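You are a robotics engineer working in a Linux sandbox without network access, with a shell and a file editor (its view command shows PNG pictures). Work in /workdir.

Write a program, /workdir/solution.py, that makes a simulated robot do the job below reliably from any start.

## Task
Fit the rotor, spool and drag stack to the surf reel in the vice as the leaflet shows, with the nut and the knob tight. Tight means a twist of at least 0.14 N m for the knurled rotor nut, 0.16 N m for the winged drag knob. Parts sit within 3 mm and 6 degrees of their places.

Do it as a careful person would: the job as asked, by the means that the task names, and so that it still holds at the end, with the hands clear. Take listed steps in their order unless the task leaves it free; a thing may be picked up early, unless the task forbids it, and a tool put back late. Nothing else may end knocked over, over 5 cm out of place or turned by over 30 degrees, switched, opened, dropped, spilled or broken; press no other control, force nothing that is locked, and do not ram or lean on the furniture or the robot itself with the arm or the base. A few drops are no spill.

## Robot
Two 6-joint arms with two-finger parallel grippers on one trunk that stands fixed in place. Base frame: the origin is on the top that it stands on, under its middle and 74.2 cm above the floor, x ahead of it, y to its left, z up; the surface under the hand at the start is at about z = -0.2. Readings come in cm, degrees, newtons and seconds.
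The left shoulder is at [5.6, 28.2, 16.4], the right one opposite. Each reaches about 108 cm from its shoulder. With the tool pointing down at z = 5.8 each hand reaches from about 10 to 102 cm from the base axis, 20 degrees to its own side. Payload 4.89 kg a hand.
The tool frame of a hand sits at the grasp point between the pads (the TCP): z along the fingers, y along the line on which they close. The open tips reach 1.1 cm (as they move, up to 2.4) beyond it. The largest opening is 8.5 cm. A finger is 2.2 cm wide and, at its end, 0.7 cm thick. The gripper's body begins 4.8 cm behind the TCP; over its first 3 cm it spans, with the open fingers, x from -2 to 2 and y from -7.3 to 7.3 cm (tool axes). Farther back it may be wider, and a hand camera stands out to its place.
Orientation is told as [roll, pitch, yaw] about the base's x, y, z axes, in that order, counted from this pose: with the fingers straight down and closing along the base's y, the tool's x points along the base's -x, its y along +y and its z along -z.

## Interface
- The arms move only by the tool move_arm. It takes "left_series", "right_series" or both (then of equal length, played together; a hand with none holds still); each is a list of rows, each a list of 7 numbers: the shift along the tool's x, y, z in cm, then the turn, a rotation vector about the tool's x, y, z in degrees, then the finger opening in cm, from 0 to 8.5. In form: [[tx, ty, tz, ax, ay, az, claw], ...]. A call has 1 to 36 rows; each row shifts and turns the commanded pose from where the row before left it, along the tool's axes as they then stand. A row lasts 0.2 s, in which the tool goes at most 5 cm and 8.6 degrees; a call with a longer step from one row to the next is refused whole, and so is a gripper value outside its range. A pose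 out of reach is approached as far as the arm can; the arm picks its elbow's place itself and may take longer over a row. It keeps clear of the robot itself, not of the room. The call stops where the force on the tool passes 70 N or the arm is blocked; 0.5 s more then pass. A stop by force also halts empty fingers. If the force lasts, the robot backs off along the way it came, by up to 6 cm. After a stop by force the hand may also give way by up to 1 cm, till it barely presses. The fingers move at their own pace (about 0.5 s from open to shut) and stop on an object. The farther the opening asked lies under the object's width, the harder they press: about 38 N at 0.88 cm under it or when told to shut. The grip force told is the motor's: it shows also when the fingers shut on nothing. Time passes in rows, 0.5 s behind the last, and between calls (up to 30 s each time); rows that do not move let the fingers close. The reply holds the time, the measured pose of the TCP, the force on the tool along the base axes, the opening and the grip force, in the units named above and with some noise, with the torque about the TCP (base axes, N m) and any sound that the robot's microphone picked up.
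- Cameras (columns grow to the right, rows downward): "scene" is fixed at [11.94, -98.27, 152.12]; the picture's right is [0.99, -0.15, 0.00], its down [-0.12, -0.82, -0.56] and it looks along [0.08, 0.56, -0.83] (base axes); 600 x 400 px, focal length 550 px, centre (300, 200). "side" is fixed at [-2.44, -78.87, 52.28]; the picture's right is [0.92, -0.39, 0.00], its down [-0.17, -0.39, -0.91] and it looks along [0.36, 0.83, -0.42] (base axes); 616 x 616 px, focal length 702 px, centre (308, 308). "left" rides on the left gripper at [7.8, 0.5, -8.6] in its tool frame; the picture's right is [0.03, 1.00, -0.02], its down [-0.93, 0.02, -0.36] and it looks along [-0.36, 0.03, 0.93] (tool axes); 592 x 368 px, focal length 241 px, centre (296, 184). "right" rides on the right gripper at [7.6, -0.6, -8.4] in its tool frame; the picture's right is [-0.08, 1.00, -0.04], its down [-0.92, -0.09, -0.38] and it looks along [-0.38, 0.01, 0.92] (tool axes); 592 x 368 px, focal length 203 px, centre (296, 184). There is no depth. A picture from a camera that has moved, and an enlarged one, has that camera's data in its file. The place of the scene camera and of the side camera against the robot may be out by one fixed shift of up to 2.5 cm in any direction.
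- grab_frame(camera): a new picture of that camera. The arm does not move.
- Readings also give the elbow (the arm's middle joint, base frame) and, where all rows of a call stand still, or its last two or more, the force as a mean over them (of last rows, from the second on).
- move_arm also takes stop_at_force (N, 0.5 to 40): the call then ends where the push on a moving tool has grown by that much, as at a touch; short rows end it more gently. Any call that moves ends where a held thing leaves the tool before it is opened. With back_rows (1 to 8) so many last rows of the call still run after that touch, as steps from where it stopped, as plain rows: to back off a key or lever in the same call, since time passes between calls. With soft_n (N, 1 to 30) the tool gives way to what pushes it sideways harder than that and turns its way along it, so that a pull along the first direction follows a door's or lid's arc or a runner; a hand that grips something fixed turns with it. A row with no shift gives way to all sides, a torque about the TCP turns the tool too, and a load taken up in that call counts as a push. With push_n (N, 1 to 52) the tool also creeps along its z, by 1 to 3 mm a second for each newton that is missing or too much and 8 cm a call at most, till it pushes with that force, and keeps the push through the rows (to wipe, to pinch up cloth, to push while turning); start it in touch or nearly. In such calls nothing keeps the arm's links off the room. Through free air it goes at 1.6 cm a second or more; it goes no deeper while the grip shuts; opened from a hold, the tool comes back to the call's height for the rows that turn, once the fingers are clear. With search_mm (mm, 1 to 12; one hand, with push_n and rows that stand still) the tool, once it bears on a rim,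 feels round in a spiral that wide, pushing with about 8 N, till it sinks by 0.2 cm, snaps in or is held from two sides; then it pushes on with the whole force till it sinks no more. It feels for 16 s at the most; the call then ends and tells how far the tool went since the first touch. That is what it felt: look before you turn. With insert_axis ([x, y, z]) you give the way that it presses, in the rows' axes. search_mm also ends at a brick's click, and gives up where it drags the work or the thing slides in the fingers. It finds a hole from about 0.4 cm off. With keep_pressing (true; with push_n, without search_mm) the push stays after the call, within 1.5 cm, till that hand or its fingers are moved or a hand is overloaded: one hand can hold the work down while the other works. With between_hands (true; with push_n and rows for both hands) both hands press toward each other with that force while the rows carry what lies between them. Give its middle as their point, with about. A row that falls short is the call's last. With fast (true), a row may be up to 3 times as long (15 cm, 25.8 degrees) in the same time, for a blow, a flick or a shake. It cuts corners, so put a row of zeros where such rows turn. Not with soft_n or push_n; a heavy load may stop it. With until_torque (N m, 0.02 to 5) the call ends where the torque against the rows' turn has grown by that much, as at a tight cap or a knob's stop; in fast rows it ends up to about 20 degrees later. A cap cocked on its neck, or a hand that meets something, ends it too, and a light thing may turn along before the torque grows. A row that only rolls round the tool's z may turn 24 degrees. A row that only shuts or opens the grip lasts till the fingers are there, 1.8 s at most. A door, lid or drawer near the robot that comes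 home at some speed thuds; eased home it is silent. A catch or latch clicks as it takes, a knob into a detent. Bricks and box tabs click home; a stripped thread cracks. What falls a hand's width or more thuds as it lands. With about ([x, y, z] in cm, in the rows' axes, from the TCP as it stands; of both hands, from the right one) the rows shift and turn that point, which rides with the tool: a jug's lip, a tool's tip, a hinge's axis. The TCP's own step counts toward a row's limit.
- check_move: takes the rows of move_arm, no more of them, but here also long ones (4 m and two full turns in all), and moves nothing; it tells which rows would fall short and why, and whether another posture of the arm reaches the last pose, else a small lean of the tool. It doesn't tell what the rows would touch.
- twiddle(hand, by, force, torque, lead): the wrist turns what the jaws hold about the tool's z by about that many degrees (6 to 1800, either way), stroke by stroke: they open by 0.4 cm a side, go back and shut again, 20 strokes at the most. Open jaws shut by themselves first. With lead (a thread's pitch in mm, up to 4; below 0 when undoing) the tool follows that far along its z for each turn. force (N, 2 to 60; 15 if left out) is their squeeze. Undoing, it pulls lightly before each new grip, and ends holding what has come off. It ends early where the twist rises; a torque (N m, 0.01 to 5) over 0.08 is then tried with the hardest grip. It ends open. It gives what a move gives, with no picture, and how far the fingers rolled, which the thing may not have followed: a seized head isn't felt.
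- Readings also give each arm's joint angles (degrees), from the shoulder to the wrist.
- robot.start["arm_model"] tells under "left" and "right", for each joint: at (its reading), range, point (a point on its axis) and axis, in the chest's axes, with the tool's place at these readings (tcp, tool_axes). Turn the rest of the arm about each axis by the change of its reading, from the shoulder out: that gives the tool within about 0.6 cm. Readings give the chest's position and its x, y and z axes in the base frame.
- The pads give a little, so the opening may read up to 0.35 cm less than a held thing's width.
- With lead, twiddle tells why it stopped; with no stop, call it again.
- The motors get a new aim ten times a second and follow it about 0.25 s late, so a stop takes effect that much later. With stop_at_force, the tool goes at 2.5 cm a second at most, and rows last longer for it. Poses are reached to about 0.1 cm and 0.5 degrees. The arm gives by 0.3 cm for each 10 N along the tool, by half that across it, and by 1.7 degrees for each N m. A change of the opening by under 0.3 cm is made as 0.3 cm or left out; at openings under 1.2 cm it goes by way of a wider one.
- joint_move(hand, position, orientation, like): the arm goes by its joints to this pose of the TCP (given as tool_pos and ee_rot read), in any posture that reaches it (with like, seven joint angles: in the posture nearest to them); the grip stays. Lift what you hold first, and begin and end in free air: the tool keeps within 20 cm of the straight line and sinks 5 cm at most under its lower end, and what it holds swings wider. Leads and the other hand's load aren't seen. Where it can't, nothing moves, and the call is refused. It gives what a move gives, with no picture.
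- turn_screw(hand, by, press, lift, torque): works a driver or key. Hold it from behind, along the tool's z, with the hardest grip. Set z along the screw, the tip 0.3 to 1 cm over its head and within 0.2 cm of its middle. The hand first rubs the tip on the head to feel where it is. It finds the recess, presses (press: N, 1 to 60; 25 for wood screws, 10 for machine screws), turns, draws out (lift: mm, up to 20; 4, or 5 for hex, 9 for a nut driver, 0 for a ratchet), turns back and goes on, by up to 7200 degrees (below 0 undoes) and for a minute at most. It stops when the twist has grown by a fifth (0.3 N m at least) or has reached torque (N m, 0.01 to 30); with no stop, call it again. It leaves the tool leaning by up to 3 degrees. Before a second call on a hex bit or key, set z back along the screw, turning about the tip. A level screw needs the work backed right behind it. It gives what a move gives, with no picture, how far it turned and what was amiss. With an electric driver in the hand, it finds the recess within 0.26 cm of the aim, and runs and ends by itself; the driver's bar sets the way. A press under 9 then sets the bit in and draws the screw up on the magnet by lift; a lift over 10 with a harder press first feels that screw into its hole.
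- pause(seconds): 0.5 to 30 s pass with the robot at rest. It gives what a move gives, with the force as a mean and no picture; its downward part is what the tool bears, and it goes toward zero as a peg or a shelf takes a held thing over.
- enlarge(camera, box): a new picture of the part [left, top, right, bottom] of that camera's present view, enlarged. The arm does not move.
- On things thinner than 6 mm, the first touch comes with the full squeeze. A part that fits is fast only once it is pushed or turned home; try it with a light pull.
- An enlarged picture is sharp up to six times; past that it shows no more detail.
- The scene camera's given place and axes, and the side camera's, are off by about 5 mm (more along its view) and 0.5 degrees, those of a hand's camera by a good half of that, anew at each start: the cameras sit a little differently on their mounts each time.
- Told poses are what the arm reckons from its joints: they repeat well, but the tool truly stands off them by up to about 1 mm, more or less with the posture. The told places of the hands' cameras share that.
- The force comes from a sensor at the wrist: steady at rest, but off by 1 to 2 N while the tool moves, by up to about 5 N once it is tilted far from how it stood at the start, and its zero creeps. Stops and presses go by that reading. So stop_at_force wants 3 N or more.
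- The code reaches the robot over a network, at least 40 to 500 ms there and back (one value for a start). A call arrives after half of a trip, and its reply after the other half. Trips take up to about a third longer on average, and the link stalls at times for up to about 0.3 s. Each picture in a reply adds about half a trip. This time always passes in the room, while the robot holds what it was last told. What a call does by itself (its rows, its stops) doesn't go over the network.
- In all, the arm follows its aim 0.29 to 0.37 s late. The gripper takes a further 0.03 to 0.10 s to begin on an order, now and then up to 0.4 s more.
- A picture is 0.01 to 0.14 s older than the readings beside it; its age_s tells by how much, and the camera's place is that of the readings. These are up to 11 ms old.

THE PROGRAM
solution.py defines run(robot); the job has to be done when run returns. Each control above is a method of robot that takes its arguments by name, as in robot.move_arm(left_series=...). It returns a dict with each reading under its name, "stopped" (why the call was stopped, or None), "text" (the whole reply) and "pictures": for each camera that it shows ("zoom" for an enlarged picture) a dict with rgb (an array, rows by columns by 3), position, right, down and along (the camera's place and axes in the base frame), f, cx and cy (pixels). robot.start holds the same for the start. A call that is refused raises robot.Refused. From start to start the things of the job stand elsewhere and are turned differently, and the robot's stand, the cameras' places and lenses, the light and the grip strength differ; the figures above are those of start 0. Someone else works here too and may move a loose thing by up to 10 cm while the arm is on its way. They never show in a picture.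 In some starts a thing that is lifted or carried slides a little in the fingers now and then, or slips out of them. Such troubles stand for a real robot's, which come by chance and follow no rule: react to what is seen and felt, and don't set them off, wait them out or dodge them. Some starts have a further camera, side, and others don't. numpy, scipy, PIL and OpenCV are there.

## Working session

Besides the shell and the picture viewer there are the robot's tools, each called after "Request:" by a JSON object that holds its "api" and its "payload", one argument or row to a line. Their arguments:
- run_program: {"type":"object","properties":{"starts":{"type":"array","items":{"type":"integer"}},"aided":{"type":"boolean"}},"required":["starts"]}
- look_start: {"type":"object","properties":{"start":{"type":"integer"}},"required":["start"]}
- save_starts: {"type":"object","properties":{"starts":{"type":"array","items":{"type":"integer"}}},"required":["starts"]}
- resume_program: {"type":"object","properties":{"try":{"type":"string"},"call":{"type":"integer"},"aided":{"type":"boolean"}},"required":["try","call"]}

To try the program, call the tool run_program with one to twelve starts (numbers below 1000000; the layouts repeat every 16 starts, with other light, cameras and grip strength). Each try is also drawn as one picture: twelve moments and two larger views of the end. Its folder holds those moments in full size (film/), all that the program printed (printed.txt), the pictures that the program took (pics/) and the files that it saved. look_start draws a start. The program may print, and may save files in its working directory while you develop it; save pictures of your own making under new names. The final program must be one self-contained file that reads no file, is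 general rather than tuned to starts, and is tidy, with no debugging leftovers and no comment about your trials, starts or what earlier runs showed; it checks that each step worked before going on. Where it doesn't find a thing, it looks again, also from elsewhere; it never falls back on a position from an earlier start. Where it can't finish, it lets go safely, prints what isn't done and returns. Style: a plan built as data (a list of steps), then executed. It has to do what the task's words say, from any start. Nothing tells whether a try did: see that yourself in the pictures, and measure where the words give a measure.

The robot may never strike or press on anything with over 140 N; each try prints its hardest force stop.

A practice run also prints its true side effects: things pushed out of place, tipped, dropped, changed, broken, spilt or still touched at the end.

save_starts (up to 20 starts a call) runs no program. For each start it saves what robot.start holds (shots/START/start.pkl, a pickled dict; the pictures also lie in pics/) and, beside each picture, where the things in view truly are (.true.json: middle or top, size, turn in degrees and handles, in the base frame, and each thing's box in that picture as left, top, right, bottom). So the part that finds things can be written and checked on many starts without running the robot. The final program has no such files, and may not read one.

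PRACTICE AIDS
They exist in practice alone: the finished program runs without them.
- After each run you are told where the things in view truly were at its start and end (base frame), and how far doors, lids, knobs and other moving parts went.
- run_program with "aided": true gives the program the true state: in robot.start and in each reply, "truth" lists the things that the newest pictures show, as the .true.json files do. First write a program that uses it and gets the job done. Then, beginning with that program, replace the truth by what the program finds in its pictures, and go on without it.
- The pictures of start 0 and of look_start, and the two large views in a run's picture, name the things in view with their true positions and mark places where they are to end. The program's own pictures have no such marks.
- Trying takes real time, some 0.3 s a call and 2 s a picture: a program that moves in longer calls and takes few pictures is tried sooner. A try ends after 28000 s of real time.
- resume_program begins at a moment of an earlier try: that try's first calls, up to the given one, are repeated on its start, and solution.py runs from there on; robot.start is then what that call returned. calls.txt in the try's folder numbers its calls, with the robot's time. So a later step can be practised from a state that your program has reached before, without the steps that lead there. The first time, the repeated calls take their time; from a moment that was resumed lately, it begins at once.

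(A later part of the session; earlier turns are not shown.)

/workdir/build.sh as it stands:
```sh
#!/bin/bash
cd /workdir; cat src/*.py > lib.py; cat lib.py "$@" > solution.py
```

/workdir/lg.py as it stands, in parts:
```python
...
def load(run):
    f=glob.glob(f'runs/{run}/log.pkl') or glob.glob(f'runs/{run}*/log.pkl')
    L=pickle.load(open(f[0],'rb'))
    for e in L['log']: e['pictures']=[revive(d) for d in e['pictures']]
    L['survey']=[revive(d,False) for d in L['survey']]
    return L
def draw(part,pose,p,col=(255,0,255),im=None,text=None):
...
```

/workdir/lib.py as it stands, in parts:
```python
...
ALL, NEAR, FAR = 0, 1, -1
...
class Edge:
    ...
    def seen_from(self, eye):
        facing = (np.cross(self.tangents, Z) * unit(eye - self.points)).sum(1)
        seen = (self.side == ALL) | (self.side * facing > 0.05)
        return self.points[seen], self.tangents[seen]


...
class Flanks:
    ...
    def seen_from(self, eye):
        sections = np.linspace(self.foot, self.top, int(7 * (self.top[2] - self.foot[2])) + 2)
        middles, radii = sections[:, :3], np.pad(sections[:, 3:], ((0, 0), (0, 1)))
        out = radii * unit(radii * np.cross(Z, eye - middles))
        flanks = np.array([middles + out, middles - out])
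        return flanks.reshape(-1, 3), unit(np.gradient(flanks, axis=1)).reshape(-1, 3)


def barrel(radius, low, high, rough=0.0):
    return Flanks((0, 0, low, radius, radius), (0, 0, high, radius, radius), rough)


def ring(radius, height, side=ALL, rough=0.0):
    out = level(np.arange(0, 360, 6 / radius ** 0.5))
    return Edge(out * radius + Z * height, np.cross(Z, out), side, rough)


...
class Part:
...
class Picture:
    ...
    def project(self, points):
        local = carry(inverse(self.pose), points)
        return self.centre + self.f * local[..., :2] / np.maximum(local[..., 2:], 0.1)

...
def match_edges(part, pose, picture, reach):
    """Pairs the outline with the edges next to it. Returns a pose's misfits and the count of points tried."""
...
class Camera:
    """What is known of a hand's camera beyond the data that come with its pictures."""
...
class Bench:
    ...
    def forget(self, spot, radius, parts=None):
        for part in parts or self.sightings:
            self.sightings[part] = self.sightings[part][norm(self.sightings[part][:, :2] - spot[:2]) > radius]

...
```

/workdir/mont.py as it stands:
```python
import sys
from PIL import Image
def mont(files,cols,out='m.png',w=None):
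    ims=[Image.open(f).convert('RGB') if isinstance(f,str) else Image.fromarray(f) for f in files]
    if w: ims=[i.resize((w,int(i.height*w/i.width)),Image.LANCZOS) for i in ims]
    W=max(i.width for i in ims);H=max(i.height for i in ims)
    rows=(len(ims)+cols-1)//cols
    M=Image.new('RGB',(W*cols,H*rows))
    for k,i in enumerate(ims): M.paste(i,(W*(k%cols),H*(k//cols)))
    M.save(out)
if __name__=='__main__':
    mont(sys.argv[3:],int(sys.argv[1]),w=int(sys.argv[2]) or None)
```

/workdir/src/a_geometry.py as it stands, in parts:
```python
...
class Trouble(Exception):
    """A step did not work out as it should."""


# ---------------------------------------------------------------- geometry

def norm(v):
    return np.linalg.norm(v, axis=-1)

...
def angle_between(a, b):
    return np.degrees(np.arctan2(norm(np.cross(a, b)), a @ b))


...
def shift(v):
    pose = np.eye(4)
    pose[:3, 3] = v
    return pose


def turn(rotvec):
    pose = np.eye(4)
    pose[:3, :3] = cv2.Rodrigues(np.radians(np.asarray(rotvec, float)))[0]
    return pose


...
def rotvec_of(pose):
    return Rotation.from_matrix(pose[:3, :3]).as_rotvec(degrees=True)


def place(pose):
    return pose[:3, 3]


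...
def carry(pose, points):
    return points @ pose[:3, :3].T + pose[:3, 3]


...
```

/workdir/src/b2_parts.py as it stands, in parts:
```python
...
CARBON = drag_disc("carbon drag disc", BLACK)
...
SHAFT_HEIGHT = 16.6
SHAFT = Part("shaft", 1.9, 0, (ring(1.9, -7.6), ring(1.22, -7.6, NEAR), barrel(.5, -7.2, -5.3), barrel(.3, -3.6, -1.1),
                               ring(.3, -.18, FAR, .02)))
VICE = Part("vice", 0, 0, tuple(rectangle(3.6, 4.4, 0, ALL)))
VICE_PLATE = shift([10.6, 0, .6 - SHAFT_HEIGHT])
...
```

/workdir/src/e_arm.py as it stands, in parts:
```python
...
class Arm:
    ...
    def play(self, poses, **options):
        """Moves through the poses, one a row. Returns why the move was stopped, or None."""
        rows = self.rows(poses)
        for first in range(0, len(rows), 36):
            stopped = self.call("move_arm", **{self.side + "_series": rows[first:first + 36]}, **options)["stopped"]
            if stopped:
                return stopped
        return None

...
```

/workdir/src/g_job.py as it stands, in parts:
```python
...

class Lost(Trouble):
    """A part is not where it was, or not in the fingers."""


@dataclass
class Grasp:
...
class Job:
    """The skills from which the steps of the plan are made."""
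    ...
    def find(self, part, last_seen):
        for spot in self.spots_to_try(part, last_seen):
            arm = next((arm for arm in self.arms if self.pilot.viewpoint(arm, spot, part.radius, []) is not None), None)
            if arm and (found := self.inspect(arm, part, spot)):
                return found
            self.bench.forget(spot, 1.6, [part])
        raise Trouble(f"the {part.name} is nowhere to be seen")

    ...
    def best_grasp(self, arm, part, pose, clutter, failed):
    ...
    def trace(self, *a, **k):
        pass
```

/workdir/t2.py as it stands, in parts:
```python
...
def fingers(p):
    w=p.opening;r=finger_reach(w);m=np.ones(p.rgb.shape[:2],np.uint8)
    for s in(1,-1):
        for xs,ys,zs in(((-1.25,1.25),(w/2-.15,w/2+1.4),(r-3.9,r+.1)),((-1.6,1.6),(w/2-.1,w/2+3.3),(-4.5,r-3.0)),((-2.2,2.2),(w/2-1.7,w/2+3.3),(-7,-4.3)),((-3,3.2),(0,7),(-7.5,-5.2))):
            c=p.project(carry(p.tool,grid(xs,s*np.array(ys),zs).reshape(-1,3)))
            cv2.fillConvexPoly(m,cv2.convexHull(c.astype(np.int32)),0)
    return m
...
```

View /workdir/m.png

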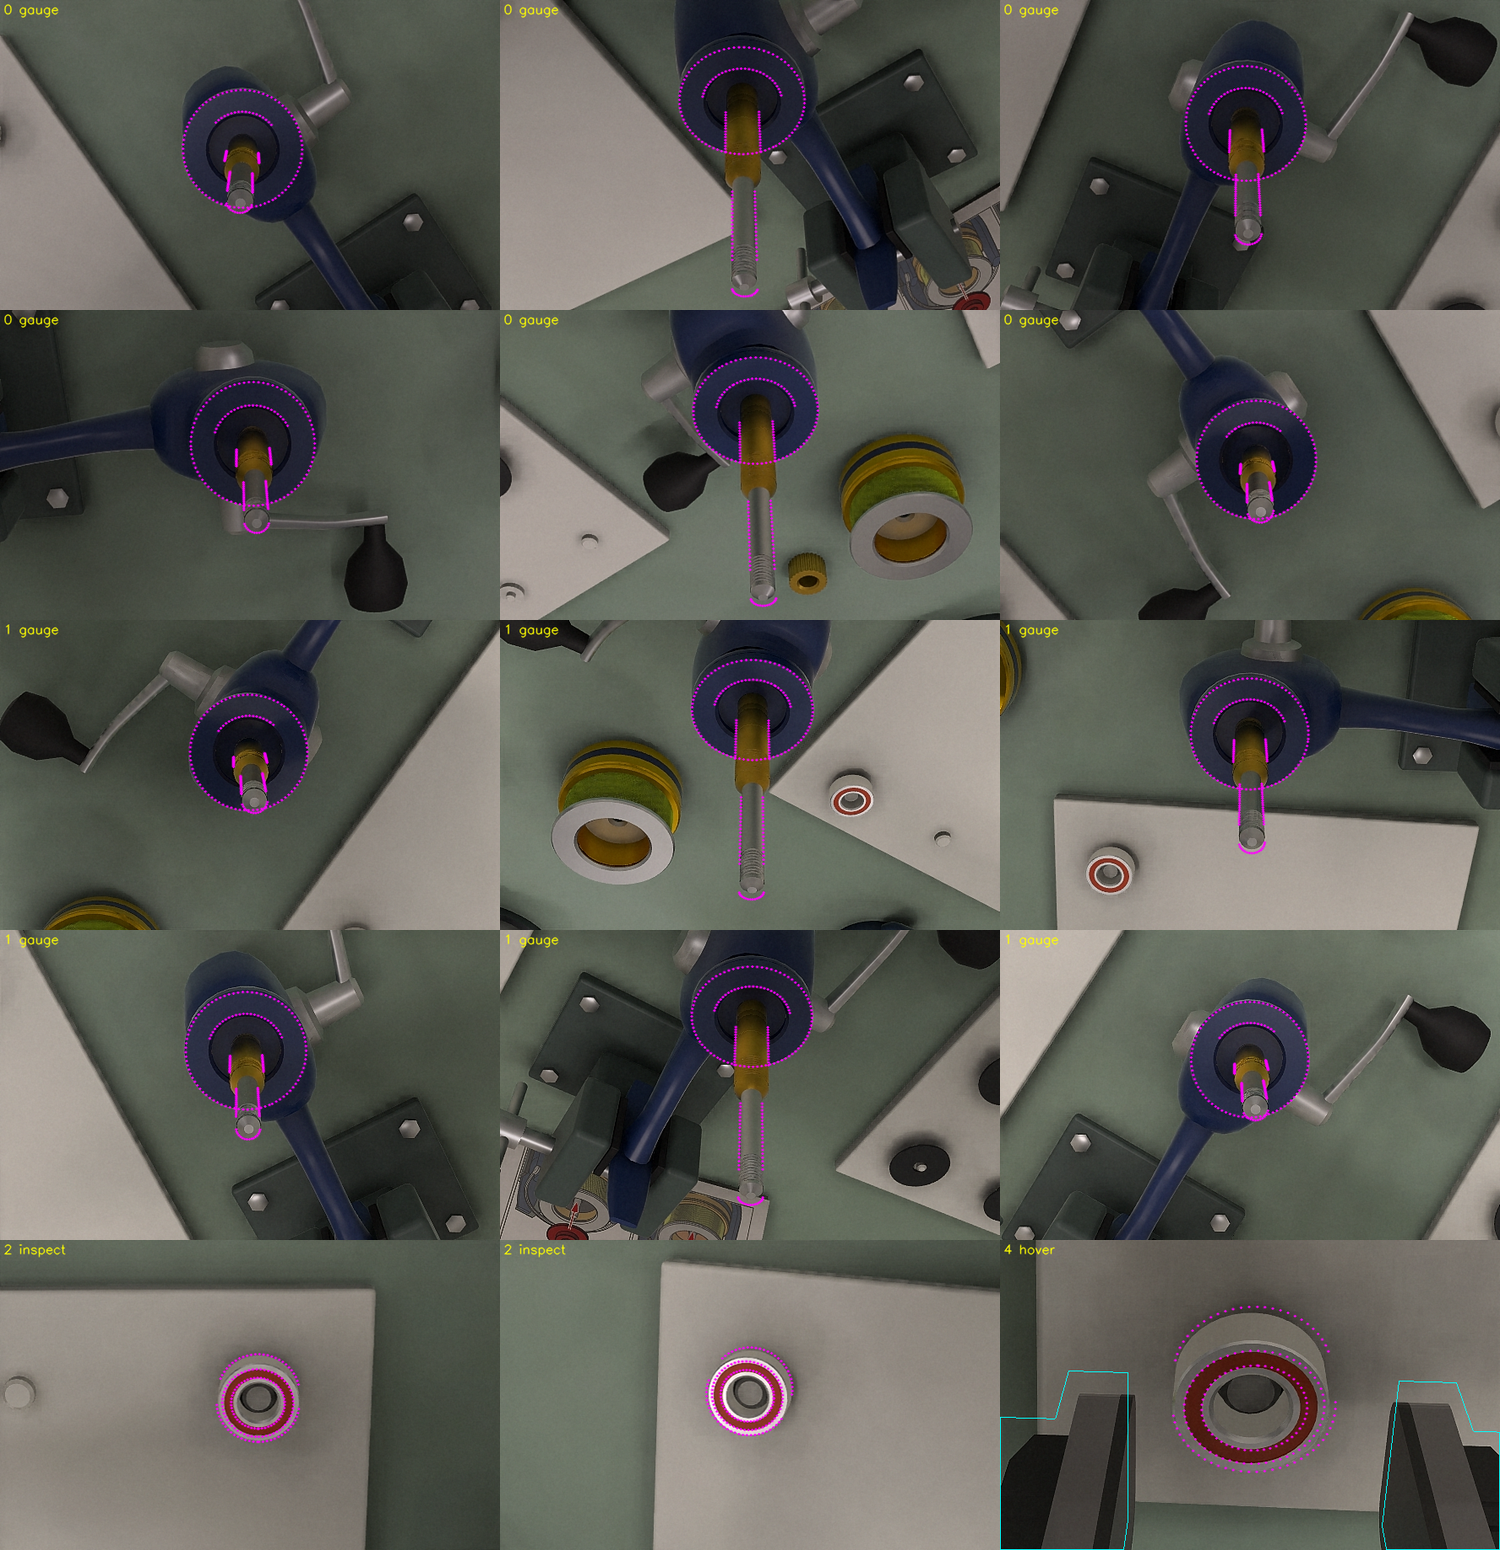

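```bash
cd /workdir; cat > t9.py <<'EOF'
from lg import *
L=load('018')
ims=[]
for i,j in ((0,1),(0,4),(1,1),(1,0)):
    e=L['log'][i];p=e['pictures'][j]
    u=p.project(carry(e['pose'],-Z*4.5)).astype(int)
    im=p.rgb[:,max(u[0]-100,0):u[0]+100]
    im=(255*(im/255.)**.6).astype(np.uint8)
    ims.append(cv2.resize(im,None,fx=2.2,fy=2.2,interpolation=cv2.INTER_CUBIC))
mont(ims,4)
EOF
python t9.py
```

```text
(no output)
```

View /workdir/m.png

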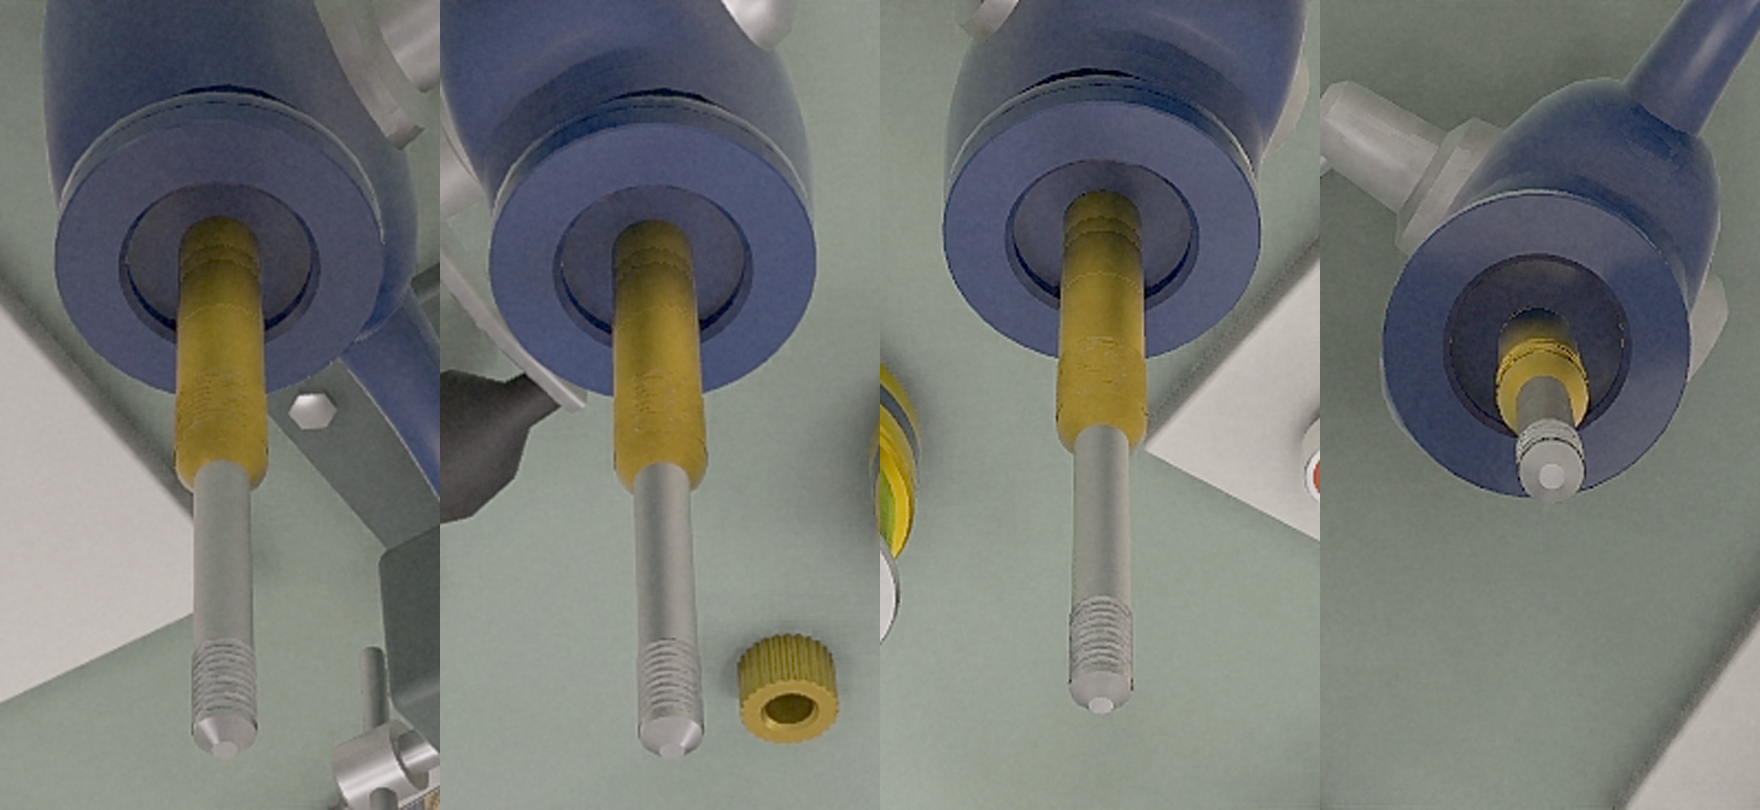

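```bash
cd /workdir; cat > tune2.py <<'EOF'
from lg import *
def closure(m): return dict(zip(m.__code__.co_freevars,[q.cell_contents for q in m.__closure__]))
def joint(make,x0,cases,rounds=6,sig=.3,camsig=.3):
    """cases: [pose, views] with one camera each; fits model, camera corr and position (upright)"""
    x=np.array(x0,float);n=len(x);S=[]
    for pose,views in cases:
        cam=Camera(views[0].camera.correction)
        for v in views: v.camera=cam
        S.append(np.r_[place(cam.correction),rotvec_of(cam.correction),place(pose)])
    y=np.r_[x,np.ravel(S)]
    for it in range(rounds):
        part=make(y[:n]);D=[]
        for k,(pose,views) in enumerate(cases):
            s=y[n+9*k:n+9*k+9];views[0].camera.correction=shift(s[:3])@turn(s[3:6])
            for v in views: D.append((k,v,closure(match_edges(part,shift(s[6:]),v,5 if it<3 else 2.5)[0])))
        def res(y):
            p=make(y[:n]);o=[]
            for k,v,cl in D:
                s=y[n+9*k:n+9*k+9];v.camera.correction=shift(s[:3])@turn(s[3:6]);pose=shift(s[6:])
                eye=place(v.pose)-s[6:]
                pts=np.concatenate([e.seen_from(eye)[0] for e in p.edges])
                if len(pts)!=len(cl['points']) or np.abs(pts-cl['points']).max()>.12: pts=pts[cdist(cl['points'],pts).argmin(1)]
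                o.append((((v.project(carry(pose,pts))-cl['edges'])*cl['normals']).sum(1)/cl['play'])[cl['found']])
            return np.concatenate(o+[(y[:n]-x0)/sig,y[n:].reshape(-1,9)[:,:6].ravel()/camsig])
        sp=np.zeros((len(res(y)),len(y)),bool);sp[:,:n]=True;r=0
        for k,v,cl in D:
            m=cl['found'].sum();sp[r:r+m,n+9*k:n+9*k+9]=True;r+=m
        r+=n
        for k in range(len(cases)): sp[r+6*k:r+6*k+6,n+9*k:n+9*k+9]=True
        from scipy.optimize._numdiff import approx_derivative,group_columns
        g=group_columns(sp)
        y=least_squares(res,y,jac=lambda y:approx_derivative(res,y,method='2-point',abs_step=1e-5,sparsity=(sp,g)).toarray(),loss='cauchy',max_nfev=6).x
        r=res(y);print(y[:n].round(3),'med',np.median(np.abs(r)).round(3),'good',np.mean(np.abs(r)<1.5).round(3))
    print(y[n:].reshape(-1,9).round(2))
    for k,c in enumerate(cases): c[0]=shift(y[n+9*k+6:n+9*k+9])
    return y[:n]
EOF
cat > t10.py <<'EOF'
from tune2 import *
np.set_printoptions(suppress=True,linewidth=150)
cases=[]
for r in sys.argv[1:]:
    L=load(r);cases+=[[e['pose'],e['pictures']] for e in L['log'] if e['tag']=='gauge']
def make(x):
    return Part("shaft",1.9,0,(ring(x[0],x[1]),ring(x[2],x[1]),barrel(x[3],-7.2,-5.3),barrel(x[4],-3.6,-1.3),ring(x[5],0),ring(x[4],x[6],NEAR),ring(x[3],x[7],NEAR)))
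for c in cases: c[0]=shift(-Z*.12)@c[0]
x=joint(make,np.array([1.9,-7.5,1.2,.48,.28,.11,-3.7,-7.9]),cases,rounds=8)
mont([draw(make(x),c[0],v) for c in cases[:2] for v in c[1][:3]],3)
EOF
python t10.py 018
```

```text
[ 1.992 -7.611  1.223  0.497  0.302  0.117 -3.776 -7.989] med 0.413 good 0.875
[ 1.997 -7.618  1.223  0.498  0.304  0.12  -3.776 -7.989] med 0.412 good 0.864
[ 1.997 -7.621  1.223  0.498  0.304  0.12  -3.776 -7.991] med 0.418 good 0.867
[ 1.995 -7.616  1.223  0.499  0.304  0.12  -3.774 -7.988] med 0.386 good 0.92
[ 1.995 -7.617  1.223  0.499  0.304  0.12  -3.775 -7.989] med 0.381 good 0.921
[ 1.995 -7.617  1.223  0.499  0.304  0.12  -3.775 -7.989] med 0.379 good 0.923
[ 1.995 -7.617  1.223  0.499  0.304  0.12  -3.775 -7.99 ] med 0.379 good 0.923
[ 1.995 -7.617  1.223  0.499  0.304  0.12  -3.775 -7.99 ] med 0.382 good 0.924
[[ 0.09 -0.26  0.2   0.27 -0.25  0.38 31.85 -1.21 16.14]
 [-0.14  0.23 -0.34 -0.1   0.25  0.27 31.82 -1.24 16.21]]
```

View /workdir/m.png

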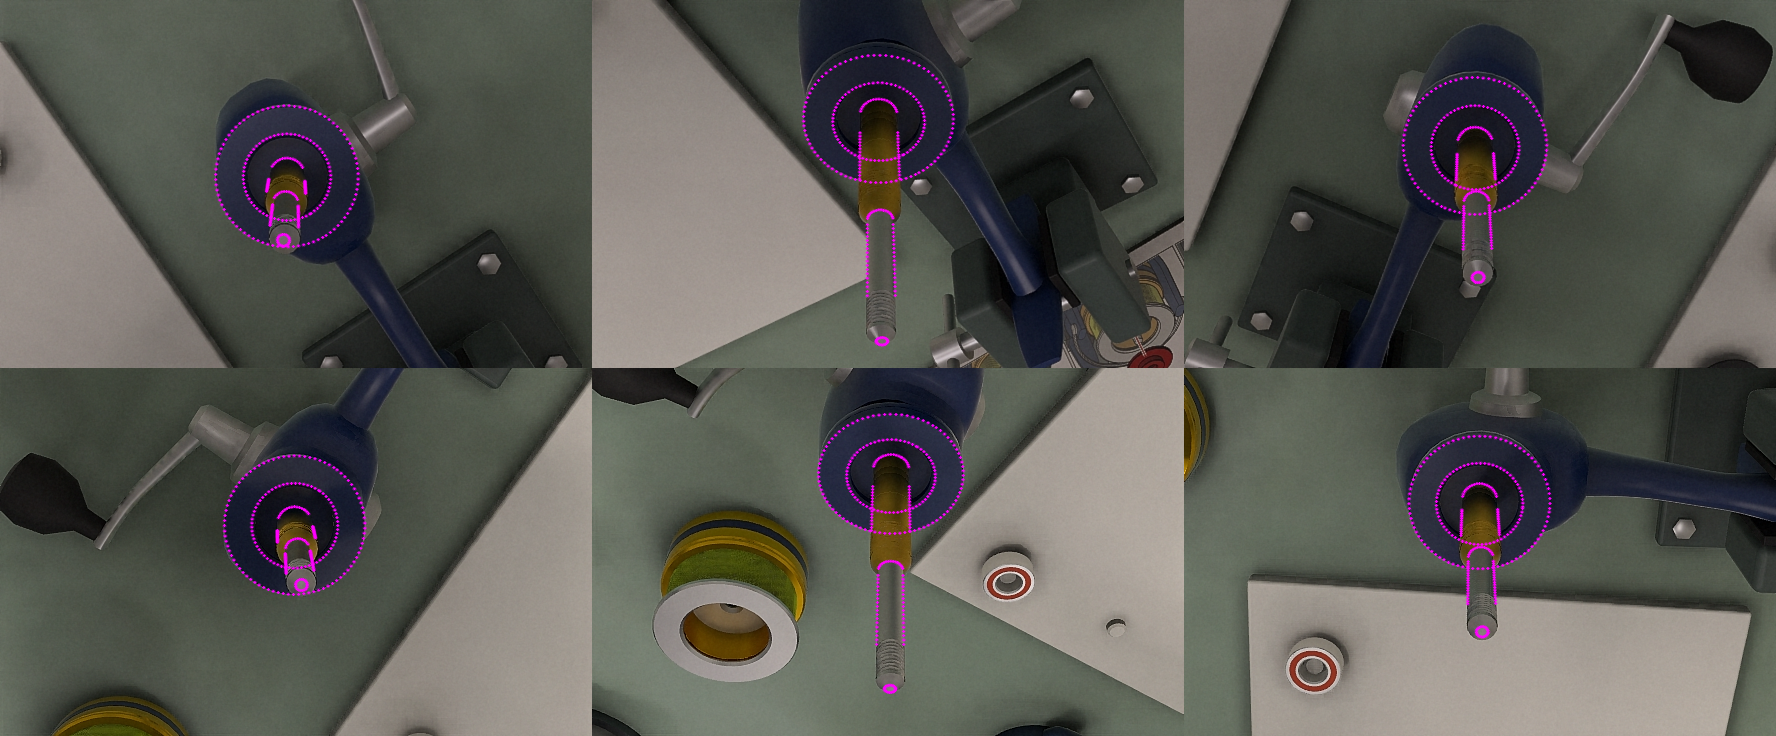

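```bash
cd /workdir; python - <<'EOF'
import re
s=open('src/b2_parts.py').read()
a=s.index('SHAFT = Part(');b=s.index('VICE = Part')
s=s[:a]+'''SHAFT = Part("shaft", 2, 0, (ring(2, -7.61), ring(1.22, -7.61), ring(.5, -7.99, NEAR), barrel(.5, -7.2, -5.3),
                             ring(.3, -3.78, NEAR), barrel(.3, -3.6, -1.3), ring(.12, 0)))
'''+s[b:]
open('src/b2_parts.py','w').write(s)
s=open('src/g_job.py').read()
s=s.replace('''class Lost(Trouble):
    """A part is not where it was, or not in the fingers."""


''','')
open('src/g_job.py','w').write(s)
s=open('src/a_geometry.py').read()
s=s.replace('''should."""

''','''should."""


class Lost(Trouble):
    """A part is not where it was, or not in the fingers."""

''',1)
open('src/a_geometry.py','w').write(s)
s=open('src/e_arm.py').read()
s=s.replace('''            if stopped:
                return stopped
''','''            if stopped and "left the tool" in stopped:
                self.load = None
                raise Lost("a part slipped out of the fingers")
            if stopped:
                return stopped
''')
open('src/e_arm.py','w').write(s)
EOF
cat > x11.py <<'EOF'

def _fit(self, step):
    part = step.part
    try:
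        pose, pictures = self.find(part, None)
        self.bench.forget(place(pose), 1.6, [part] if part is CARBON else [SHAFT] * 0 or None) if part is CARBON else None
        clutter = self.clutter(part, pose, pictures)
        for arm in self.arms:
            g = self.best_grasp(arm, part, pose, clutter, [])
            self.trace("grasp", part, pose, [], cost=g.cost, side=arm.side, tilt=g.local is not None and angle_between(-Z, g.local[:3, 2]), _clutter=clutter, _local=g.local)
    except Trouble as t:
        print("TROUBLE", t)
Job.fit = _fit
Job.tighten = lambda *a: None
EOF
./build.sh x11.py x_trace.py
```

```text
(no output)
```

Request:
{"api": "run_program", "payload": {
  "starts": [0,1,2,5,7,13,14,25],
  "aided": true
}}

```text
start 0: the program ran to its end; ended at 203 s after 108 calls; force stops 0; side effects: none; picture: runs/019_start0/film.png
truly, at the start (base frame, cm): pinion bearing middle [23.6, -10.8, 1.0], turned -33.0 degrees; roller clutch middle [33.2, -3.6, 0.6], turned -152.0 degrees; clutch hood middle [37.7, -36.6, 0.7], turned -1.0 degrees; surf reel rotor middle [39.2, -17.2, 3.5], turned 160.0 degrees; click wheel middle [43.8, 10.5, 0.2], turned 13.0 degrees; surf reel spool middle [25.3, -20.1, 2.8], turned -43.0 degrees; carbon drag disc middle [29.8, 13.8, 1.5], turned -92.0 degrees; steel drag disc middle [28.2, 20.2, 1.5], turned 109.0 degrees; carbon drag disc middle [35.1, 21.8, 1.5], turned -87.0 degrees; bronze drag disc middle [26.7, 26.8, 1.5], turned 98.0 degrees; carbon drag disc middle [36.6, 15.3, 1.5], turned 118.0 degrees; pressure plate middle [33.6, 28.4, 1.7], turned -63.0 degrees; knurled rotor nut middle [26.6, -4.6, 0.5], turned 18.0 degrees; winged drag knob middle [36.9, 38.9, 0.9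], turned -111.0 degrees; leaflet middle [60.1, 1.0, 13.1], turned -81.0 degrees; white parts board middle [31.6, -20.3, 0.6], turned -85.0 degrees
truly, at the end (base frame, cm): pinion bearing middle [23.6, -10.8, 1.0], turned -33.0 degrees; roller clutch middle [33.2, -3.6, 0.6], turned -152.0 degrees; clutch hood middle [37.7, -36.6, 0.7], turned -1.0 degrees; surf reel rotor middle [39.2, -17.2, 3.5], turned 160.0 degrees; click wheel middle [43.8, 10.5, 0.2], turned 13.0 degrees; surf reel spool middle [25.3, -20.1, 2.8], turned -43.0 degrees; carbon drag disc middle [29.8, 13.8, 1.5], turned -92.0 degrees; steel drag disc middle [28.2, 20.2, 1.5], turned 109.0 degrees; carbon drag disc middle [35.1, 21.8, 1.5], turned -87.0 degrees; bronze drag disc middle [26.7, 26.8, 1.5], turned 98.0 degrees; carbon drag disc middle [36.6, 15.3, 1.5], turned 118.0 degrees; pressure plate middle [33.6, 28.4, 1.7], turned -63.0 degrees; knurled rotor nut middle [26.6, -4.6, 0.5], turned 18.0 degrees; winged drag knob middle [36.9, 38.9, 0.9], turned -111.0 degrees

start 1: the program ran to its end; ended at 204 s after 111 calls; force stops 0; side effects: none; picture: runs/019_start1/film.png
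truly, at the start (base frame, cm): pinion bearing middle [28.6, -11.8, 0.5], turned 169.0 degrees; roller clutch middle [23.0, -36.3, 0.1], turned 136.0 degrees; clutch hood middle [35.4, -7.0, 0.8], turned -9.0 degrees; surf reel rotor middle [23.7, 3.4, 2.2], turned -34.0 degrees; click wheel middle [13.4, -7.9, -0.3], turned 175.0 degrees; surf reel spool middle [46.2, -25.3, 2.3], turned -121.0 degrees; carbon drag disc middle [36.6, 16.6, 1.0], turned 124.0 degrees; steel drag disc middle [41.3, 25.1, 1.0], turned 79.0 degrees; carbon drag disc middle [43.3, 18.6, 1.0], turned -77.0 degrees; bronze drag disc middle [34.7, 23.1, 1.0], turned 114.0 degrees; carbon drag disc middle [32.7, 29.5, 1.0], turned -50.0 degrees; pressure plate middle [39.4, 31.5, 1.2], turned 94.0 degrees; knurled rotor nut middle [49.5, -6.9, 0.0], turned -120.0 degrees; winged drag knob middle [6.5, 21.1, 0.4], turned 138.0 degrees; leaflet middle [62.0, -0.8, 12.5], turned -84.0 degrees; white parts board middle [35.0, 23.2, 0.3], turned -73.0 degrees
truly, at the end (base frame, cm): pinion bearing middle [28.6, -11.8, 0.5], turned 169.0 degrees; roller clutch middle [23.0, -36.3, 0.1], turned 136.0 degrees; clutch hood middle [35.4, -7.0, 0.8], turned -9.0 degrees; surf reel rotor middle [23.7, 3.4, 2.2], turned -34.0 degrees; click wheel middle [13.4, -7.9, -0.3], turned 175.0 degrees; surf reel spool middle [46.2, -25.3, 2.3], turned -121.0 degrees; carbon drag disc middle [36.6, 16.6, 1.0], turned 124.0 degrees; steel drag disc middle [41.3, 25.1, 1.0], turned 79.0 degrees; carbon drag disc middle [43.3, 18.6, 1.0], turned -77.0 degrees; bronze drag disc middle [34.7, 23.1, 1.0], turned 114.0 degrees; carbon drag disc middle [32.7, 29.5, 1.0], turned -50.0 degrees; pressure plate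 middle [39.4, 31.5, 1.2], turned 94.0 degrees; knurled rotor nut middle [49.5, -6.9, 0.0], turned -120.0 degrees; winged drag knob middle [6.5, 21.1, 0.4], turned 138.0 degrees

start 2: the program ran to its end; ended at 182 s after 108 calls; force stops 0; side effects: none; picture: runs/019_start2/film.png
truly, at the start (base frame, cm): pinion bearing middle [25.8, -5.8, 0.5], turned 103.0 degrees; roller clutch middle [24.9, 9.6, 0.1], turned 35.0 degrees; clutch hood middle [29.1, -25.6, 1.1], turned 103.0 degrees; surf reel rotor middle [40.7, -8.0, 3.1], turned -22.0 degrees; click wheel middle [21.7, 4.0, -0.3], turned 96.0 degrees; surf reel spool middle [7.9, -24.7, 1.5], turned -102.0 degrees; carbon drag disc middle [32.7, 16.5, 1.0], turned 96.0 degrees; steel drag disc middle [39.4, 23.4, 1.0], turned 93.0 degrees; carbon drag disc middle [32.4, 23.2, 1.0], turned -100.0 degrees; bronze drag disc middle [32.1, 29.9, 1.0], turned -94.0 degrees; carbon drag disc middle [39.7, 16.7, 1.0], turned 88.0 degrees; pressure plate middle [39.2, 30.1, 1.2], turned 109.0 degrees; knurled rotor nut middle [13.1, -7.1, 0.0], turned 125.0 degrees; winged drag knob middle [31.7, 44.0, 0.5], turned 141.0 degrees; leaflet middle [57.2, 9.9, 12.6], turned -90.0 degrees; white parts board middle [32.8, 23.2, 0.3], turned -88.0 degrees
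truly, at the end (base frame, cm): pinion bearing middle [25.8, -5.8, 0.5], turned 103.0 degrees; roller clutch middle [24.9, 9.6, 0.1], turned 35.0 degrees; clutch hood middle [29.1, -25.6, 1.1], turned 103.0 degrees; surf reel rotor middle [40.7, -8.0, 3.1], turned -22.0 degrees; click wheel middle [21.7, 4.0, -0.3], turned 96.0 degrees; surf reel spool middle [7.9, -24.7, 1.5], turned -102.0 degrees; carbon drag disc middle [32.7, 16.5, 1.0], turned 96.0 degrees; steel drag disc middle [39.4, 23.4, 1.0], turned 93.0 degrees; carbon drag disc middle [32.4, 23.2, 1.0], turned -100.0 degrees; bronze drag disc middle [32.1, 29.9, 1.0], turned -94.0 degrees; carbon drag disc middle [39.7, 16.7, 1.0], turned 88.0 degrees; pressure plate middle [39.2, 30.1, 1.2], turned 109.0 degrees; knurled rotor nut middle [13.1, -7.1, 0.0], turned 125.0 degrees; winged drag knob middle [31.7, 44.0, 0.5], turned 141.0 degrees

start 5: the program ran to its end; ended at 205 s after 115 calls; force stops 0; side effects: none; picture: runs/019_start5/film.png
truly, at the start (base frame, cm): pinion bearing middle [22.6, 14.8, 0.8], turned -94.0 degrees; roller clutch middle [44.5, -9.4, 0.0], turned 143.0 degrees; clutch hood middle [38.8, -0.9, 0.9], turned 151.0 degrees; surf reel rotor middle [9.4, 20.8, 2.1], turned 60.0 degrees; click wheel middle [15.0, 30.9, -0.4], turned -125.0 degrees; surf reel spool middle [28.5, -1.5, 2.2], turned -120.0 degrees; carbon drag disc middle [39.0, 41.7, 0.9], turned -83.0 degrees; steel drag disc middle [37.7, 48.3, 0.9], turned 96.0 degrees; carbon drag disc middle [30.9, 46.9, 0.9], turned -79.0 degrees; bronze drag disc middle [32.0, 40.4, 0.9], turned -60.0 degrees; carbon drag disc middle [29.6, 53.5, 0.9], turned 92.0 degrees; pressure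 plate middle [36.4, 54.9, 1.1], turned 106.0 degrees; knurled rotor nut middle [29.0, 60.9, -0.1], turned 129.0 degrees; winged drag knob middle [21.7, 23.7, 0.3], turned 164.0 degrees; white parts board middle [29.4, 6.5, 0.0], turned -94.0 degrees; leaflet middle [54.3, 24.0, 12.4], turned -91.0 degrees
truly, at the end (base frame, cm): pinion bearing middle [22.6, 14.8, 0.8], turned -94.0 degrees; roller clutch middle [44.5, -9.4, 0.0], turned 143.0 degrees; clutch hood middle [38.8, -0.9, 0.9], turned 151.0 degrees; click wheel middle [15.0, 30.9, -0.4], turned -125.0 degrees; surf reel spool middle [28.5, -1.5, 2.2], turned -120.0 degrees; carbon drag disc middle [39.0, 41.7, 0.9], turned -83.0 degrees; steel drag disc middle [37.7, 48.3, 0.9], turned 96.0 degrees; carbon drag disc middle [30.9, 46.9, 0.9], turned -79.0 degrees; bronze drag disc middle [32.0, 40.4, 0.9], turned -60.0 degrees; carbon drag disc middle [29.6, 53.5, 0.9], turned 92.0 degrees; pressure plate middle [36.4, 54.9, 1.1], turned 106.0 degrees; knurled rotor nut middle [29.0, 60.9, -0.1], turned 129.0 degrees; winged drag knob middle [21.7, 23.7, 0.3], turned 164.0 degrees

start 7: the program ran to its end; ended at 183 s after 108 calls; force stops 0; side effects: none; picture: runs/019_start7/film.png
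truly, at the start (base frame, cm): pinion bearing middle [17.1, -9.9, 1.2], turned -104.0 degrees; roller clutch middle [22.8, -27.7, 1.2], turned 163.0 degrees; clutch hood middle [21.9, -23.3, 1.4], turned 68.0 degrees; surf reel rotor middle [34.6, -18.5, 3.1], turned 36.0 degrees; click wheel middle [10.8, 1.8, 0.0], turned 41.0 degrees; surf reel spool middle [22.8, -16.2, 2.6], turned 134.0 degrees; carbon drag disc middle [38.1, 12.9, 1.3], turned 103.0 degrees; steel drag disc middle [29.1, 25.0, 1.3], turned 89.0 degrees; carbon drag disc middle [31.3, 11.7, 1.3], turned 88.0 degrees; bronze drag disc middle [37.0, 19.5, 1.3], turned -54.0 degrees; carbon drag disc middle [30.2, 18.4, 1.3], turned 120.0 degrees; pressure plate middle [36.0, 26.0, 1.5], turned -90.0 degrees; knurled rotor nut middle [23.4, 9.2, 1.1], turned 84.0 degrees; winged drag knob middle [3.1, 10.4, 0.8], turned 166.0 degrees; leaflet middle [55.1, -2.3, 12.9], turned -82.0 degrees
truly, at the end (base frame, cm): pinion bearing middle [17.1, -9.9, 1.2], turned -104.0 degrees; roller clutch middle [22.8, -27.7, 1.2], turned 163.0 degrees; clutch hood middle [21.9, -23.3, 1.4], turned 68.0 degrees; surf reel rotor middle [34.6, -18.5, 3.1], turned 36.0 degrees; click wheel middle [10.8, 1.8, 0.0], turned 41.0 degrees; surf reel spool middle [22.8, -16.2, 2.6], turned 134.0 degrees; carbon drag disc middle [38.1, 12.9, 1.3], turned 103.0 degrees; steel drag disc middle [29.1, 25.0, 1.3], turned 89.0 degrees; carbon drag disc middle [31.3, 11.7, 1.3], turned 88.0 degrees; bronze drag disc middle [37.0, 19.5, 1.3], turned -54.0 degrees; carbon drag disc middle [30.2, 18.4, 1.3], turned 120.0 degrees; pressure plate middle [36.0, 26.0, 1.5], turned -90.0 degrees; knurled rotor nut middle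 [23.4, 9.2, 1.1], turned 84.0 degrees; winged drag knob middle [3.1, 10.4, 0.8], turned 166.0 degrees

start 13: the program ran to its end; ended at 186 s after 111 calls; force stops 0; side effects: none; picture: runs/019_start13/film.png
truly, at the start (base frame, cm): pinion bearing middle [24.4, -9.6, 0.7], turned -95.0 degrees; roller clutch middle [46.2, -4.2, 0.4], turned 70.0 degrees; clutch hood middle [29.7, -26.9, 0.8], turned 13.0 degrees; surf reel rotor middle [44.0, -17.6, 2.3], turned -113.0 degrees; click wheel middle [33.8, 12.4, -0.5], turned -158.0 degrees; surf reel spool middle [5.8, -14.8, 1.3], turned 53.0 degrees; carbon drag disc middle [41.0, 19.5, 0.8], turned 98.0 degrees; steel drag disc middle [33.5, 32.6, 0.8], turned -74.0 degrees; carbon drag disc middle [33.8, 26.0, 0.8], turned -100.0 degrees; bronze drag disc middle [33.9, 19.3, 0.8], turned -78.0 degrees; carbon drag disc middle [40.8, 26.2, 0.8], turned 81.0 degrees; pressure plate middle [40.5, 32.9, 1.0], turned -79.0 degrees; knurled rotor nut middle [50.1, 17.4, -0.2], turned -82.0 degrees; winged drag knob middle [48.2, 9.6, 0.3], turned -125.0 degrees; leaflet middle [62.3, 0.5, 12.4], turned -97.0 degrees; white parts board middle [34.1, 26.0, 0.1], turned -88.0 degrees
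truly, at the end (base frame, cm): pinion bearing middle [24.4, -9.6, 0.7], turned -95.0 degrees; roller clutch middle [46.2, -4.2, 0.4], turned 70.0 degrees; clutch hood middle [29.7, -26.9, 0.8], turned 13.0 degrees; surf reel rotor middle [44.0, -17.6, 2.3], turned -113.0 degrees; click wheel middle [33.8, 12.4, -0.5], turned -158.0 degrees; surf reel spool middle [5.8, -14.8, 1.3], turned 53.0 degrees; carbon drag disc middle [41.0, 19.5, 0.8], turned 98.0 degrees; steel drag disc middle [33.5, 32.6, 0.8], turned -74.0 degrees; carbon drag disc middle [33.8, 26.0, 0.8], turned -100.0 degrees; bronze drag disc middle [33.9, 19.3, 0.8], turned -78.0 degrees; carbon drag disc middle [40.8, 26.2, 0.8], turned 81.0 degrees; pressure plate middle [40.5, 32.9, 1.0], turned -79.0 degrees; knurled rotor nut middle [50.1, 17.4, -0.2], turned -82.0 degrees; winged drag knob middle [48.2, 9.6, 0.3], turned -125.0 degrees

start 14: the program ran to its end; ended at 255 s after 122 calls; force stops 0; side effects: none; picture: runs/019_start14/film.png
truly, at the start (base frame, cm): pinion bearing middle [20.5, -10.2, 1.1], turned 25.0 degrees; roller clutch middle [12.9, -8.7, 0.7], turned 22.0 degrees; clutch hood middle [41.5, -14.5, 0.8], turned 12.0 degrees; surf reel rotor middle [2.9, -19.7, 2.8], turned -83.0 degrees; click wheel middle [29.1, 25.1, 1.1], turned 25.0 degrees; surf reel spool middle [40.3, -25.0, 2.6], turned 132.0 degrees; carbon drag disc middle [36.1, 14.8, 1.5], turned -71.0 degrees; steel drag disc middle [42.3, 22.2, 1.5], turned -74.0 degrees; carbon drag disc middle [35.4, 21.5, 1.5], turned -81.0 degrees; bronze drag disc middle [43.0, 15.5, 1.5], turned -93.0 degrees; carbon drag disc middle [34.7, 28.2, 1.5], turned 99.0 degrees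; pressure plate middle [41.8, 28.8, 1.8], turned -70.0 degrees; knurled rotor nut middle [16.4, 4.7, 0.6], turned 176.0 degrees; winged drag knob middle [23.6, 2.2, 1.0], turned 171.0 degrees; leaflet middle [57.4, 1.7, 13.1], turned -93.0 degrees; white parts board middle [35.7, 21.5, 0.8], turned -85.0 degrees
truly, at the end (base frame, cm): pinion bearing middle [20.5, -10.2, 1.1], turned 25.0 degrees; roller clutch middle [12.9, -8.7, 0.7], turned 22.0 degrees; clutch hood middle [41.5, -14.5, 0.8], turned 12.0 degrees; surf reel rotor middle [2.9, -19.7, 2.8], turned -83.0 degrees; click wheel middle [29.1, 25.1, 1.1], turned 25.0 degrees; surf reel spool middle [40.3, -25.0, 2.6], turned 132.0 degrees; carbon drag disc middle [36.1, 14.8, 1.5], turned -71.0 degrees; steel drag disc middle [42.3, 22.2, 1.5], turned -74.0 degrees; carbon drag disc middle [35.4, 21.5, 1.5], turned -81.0 degrees; bronze drag disc middle [43.0, 15.5, 1.5], turned -93.0 degrees; carbon drag disc middle [34.7, 28.2, 1.5], turned 99.0 degrees; pressure plate middle [41.8, 28.8, 1.8], turned -70.0 degrees; knurled rotor nut middle [16.4, 4.7, 0.6], turned 176.0 degrees; winged drag knob middle [23.6, 2.2, 1.0], turned 171.0 degrees

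start 25: the program ran to its end; ended at 239 s after 123 calls; force stops 0; side effects: none; picture: runs/019_start25/film.png
truly, at the start (base frame, cm): pinion bearing middle [28.2, 18.9, 0.7], turned -105.0 degrees; roller clutch middle [28.4, 37.2, -0.1], turned -178.0 degrees; clutch hood middle [14.5, 11.6, 0.0], turned 117.0 degrees; surf reel rotor middle [39.0, 5.2, 2.8], turned -175.0 degrees; click wheel middle [39.2, 43.1, -0.5], turned -90.0 degrees; surf reel spool middle [44.0, -3.3, 1.2], turned 157.0 degrees; carbon drag disc middle [40.2, 49.5, 0.8], turned -94.0 degrees; steel drag disc middle [47.0, 47.8, 0.8], turned 71.0 degrees; carbon drag disc middle [41.7, 56.0, 0.8], turned -97.0 degrees; bronze drag disc middle [48.6, 54.3, 0.8], turned 91.0 degrees; carbon drag disc middle [43.4, 62.4, 0.8], turned -99.0 degrees; pressure plate middle [50.2, 60.8, 1.0], turned 78.0 degrees; knurled rotor nut middle [16.0, 32.1, -0.2], turned -101.0 degrees; winged drag knob middle [12.7, 62.9, 0.2], turned -177.0 degrees; white parts board middle [33.2, 9.4, -0.1], turned -105.0 degrees; white parts board middle [42.1, 55.9, 0.0], turned -104.0 degrees
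truly, at the end (base frame, cm): pinion bearing middle [28.2, 18.9, 0.7], turned -105.0 degrees; roller clutch middle [28.4, 37.2, -0.1], turned -178.0 degrees; clutch hood middle [14.5, 11.6, 0.0], turned 117.0 degrees; surf reel rotor middle [39.0, 5.2, 2.8], turned -175.0 degrees; click wheel middle [39.2, 43.1, -0.5], turned -90.0 degrees; surf reel spool middle [44.0, -3.3, 1.2], turned 157.0 degrees; carbon drag disc middle [40.2, 49.5, 0.8], turned -94.0 degrees; steel drag disc middle [47.0, 47.8, 0.8], turned 71.0 degrees; carbon drag disc middle [41.7, 56.0, 0.8], turned -97.0 degrees; bronze drag disc middle [48.6, 54.3, 0.8], turned 91.0 degrees; carbon drag disc middle [43.4, 62.4, 0.8], turned -99.0 degrees; pressure plate middle [50.2, 60.8, 1.0], turned 78.0 degrees; knurled rotor nut middle [16.0, 32.1, -0.2], turned -101.0 degrees; winged drag knob middle [12.7, 62.9, 0.2], turned -177.0 degrees
```

```bash
cd /workdir; cat > sm.py <<'EOF'
import pickle,glob,sys,numpy as np
for d in sorted(glob.glob(f'runs/{sys.argv[1]}_start*')):
    L=pickle.load(open(d+'/log.pkl','rb'));o=[]
    for i,e in enumerate(L['log']):
        v=e['values']
        if e['tag']=='gauge': o.append(f"G{v['good']:.2f}")
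        if e['tag']=='inspect':
            t=e['truth'];err=np.hypot(*(e['pose'][:2,3]-t[0]['centre'][:2])) if t else 99
            o.append(f"| {i}:{e['part'].split()[-1 if 'disc' not in e['part'] else 0][:4]} {v['support']*100:.0f}/{v['colour']*100:.0f}"+(f" e{err:.1f}" if err>(1.1 if 'reel rotor' in e['part'] else .25) else ''))
        if e['tag']=='grasp' and L['log'][i-1]['tag']=='grasp':
            b=min(v,L['log'][i-1]['values'],key=lambda v:v['cost'])
            if b['cost']>.5: o.append(f"c{b['cost']:.1f}t{b['tilt']:.0f}")
    print(d[9:],*o)
    print(*[l[:150] for l in open(d+'/printed.txt') if l.startswith(('TROUBLE','real','Trace','Could'))],end='')
EOF
python sm.py 019
```

```text
start0 G0.89 G0.91 | 2:bear 99/99 c1.4t30 | 5:clut 86/99 c4.0t30 | 8:hood 95/99 | 11:roto 73/69 | 14:nut 95/99 c1.6t40 | 17:whee 99/99 | 20:spoo 85/99 | 23:carb 100/99 | 26:stee 86/99 | 29:carb 97/99 | 32:bron 91/99 | 35:carb 100/99 | 38:plat 86/99 | 41:knob 82/84
real 171 s, cpu 23 s
start1 G0.88 G0.87 | 2:bear 100/99 c1.5t0 | 5:clut 82/99 | 8:hood 88/99 e0.3 c1.7t40 | 11:roto 64/99 e1.2 | 14:nut 96/99 c1.7t0 | 17:whee 99/99 | 20:spoo 81/99 | 23:carb 96/99 c0.7t0 | 26:stee 85/99 | 29:carb 98/99 c1.2t0 | 32:bron 94/99 | 35:carb 96/99 c1.0t0 | 38:knob 90/84 c0.7t30
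TROUBLE the right hand did not get there: it fell short
 real 178 s, cpu 25 s
start13 G0.91 G0.91 | 2:bear 84/98 | 5:clut 96/97 c1.6t0 | 8:hood 92/99 | 11:roto 69/99 e1.2 | 14:nut 96/99 c0.6t0 | 17:whee 98/99 c0.8t10 | 20:spoo 83/99 | 23:carb 100/99 | 26:stee 89/99 | 29:carb 100/99 | 32:bron 94/99 | 35:carb 100/99 | 38:plat 88/99 | 41:knob 87/85
real 163 s, cpu 23 s
start14 G0.49 G0.93 G0.58 | 3:bear 99/99 | 5:clut 86/99 | 7:hood 95/99 | 9:roto 65/99 | 11:nut 96/98 | 13:whee 100/99 | 15:spoo 94/99 e0.5 | 17:carb 100/99 | 19:stee 87/90 | 21:carb 99/99 | 23:bron 91/99 | 25:carb 99/99 | 27:plat 91/99 | 29:knob 75/87
real 201 s, cpu 22 s
start2 G0.91 G0.89 | 2:bear 99/99 c1.5t0 | 5:clut 91/95 c4.6t50 | 8:hood 90/99 | 11:roto 72/70 | 14:nut 96/99 | 17:whee 99/99 c1.6t40 | 20:spoo 76/92 | 23:carb 100/99 | 26:stee 88/99 | 29:carb 100/99 | 32:bron 91/99 | 35:carb 100/99 | 38:plat 94/99 | 41:knob 77/88
real 160 s, cpu 23 s
start25 G0.91 G0.92 | 2:bear 98/99 | 5:clut 84/99 c2.2t10 | 8:hood 79/99 | 11:roto 75/76 | 14:nut 96/99 c2.4t50 | 17:whee 98/99 | 20:spoo 82/99 e0.3 | 23:carb 98/99 | 26:stee 90/99 c0.8t0 | 29:carb 100/99 | 32:bron 91/99 | 35:carb 97/99 | 38:plat 80/99 | 41:knob 93/87
real 201 s, cpu 26 s
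start5 G0.93 G0.91 | 2:bear 97/99 | 5:clut 85/99 | 8:hood 93/99 | 11:roto 76/99 | 14:nut 97/99 | 17:whee 99/99 c6.1t30 | 20:spoo 91/99 | 23:carb 96/99 | 26:stee 89/99 | 29:carb 95/99 | 32:bron 82/99 | 35:carb 95/99 | 38:plat 91/99 | 41:knob 88/79 c1.8t0
real 180 s, cpu 24 s
start7 G0.91 G0.90 | 2:bear 100/99 | 5:clut 88/99 c1.7t0 | 8:hood 94/99 | 11:roto 74/99 | 14:nut 97/99 c1.3t20 | 17:whee 98/93 c1.6t30 | 20:spoo 92/99 | 23:carb 98/99 | 26:stee 76/99 | 29:carb 97/99 c0.9t0 | 32:bron 93/78 | 35:carb 97/99 | 38:plat 88/99 | 41:knob 91/86 c2.6t40
real 164 s, cpu 24 s
```

```bash
cd /workdir; grep gauge -A1 runs/019_start14/printed.txt | cut -c1-200; python lg.py 019_start14 3 450 0
```

```text
  [0 c38 t59] gauge x=[-1.4  -0.1  -1.06 -1.76  3.43 -2.99 27.39 -0.13 17.31] good=0.49 med=1.53 at [27.39 -0.13 17.31] tilt 0.0 yaw 0.0
  [1 c51 t88] gauge x=[-1.500e-01  1.000e-02 -1.000e-02 -1.000e-01 -6.000e-02  2.600e-01
  2.728e+01 -5.300e-01  1.641e+01] good=0.93 med=0.44 at [27.28 -0.53 16.41] tilt 0.0 yaw 0.0
  [2 c64 t116] gauge x=[-0.14  0.14 -0.26 -0.37  0.03 -0.4  27.76 -0.19 16.56] good=0.58 med=1.18 at [27.76 -0.19 16.56] tilt 0.0 yaw 0.0
Done: measure the reel.
```

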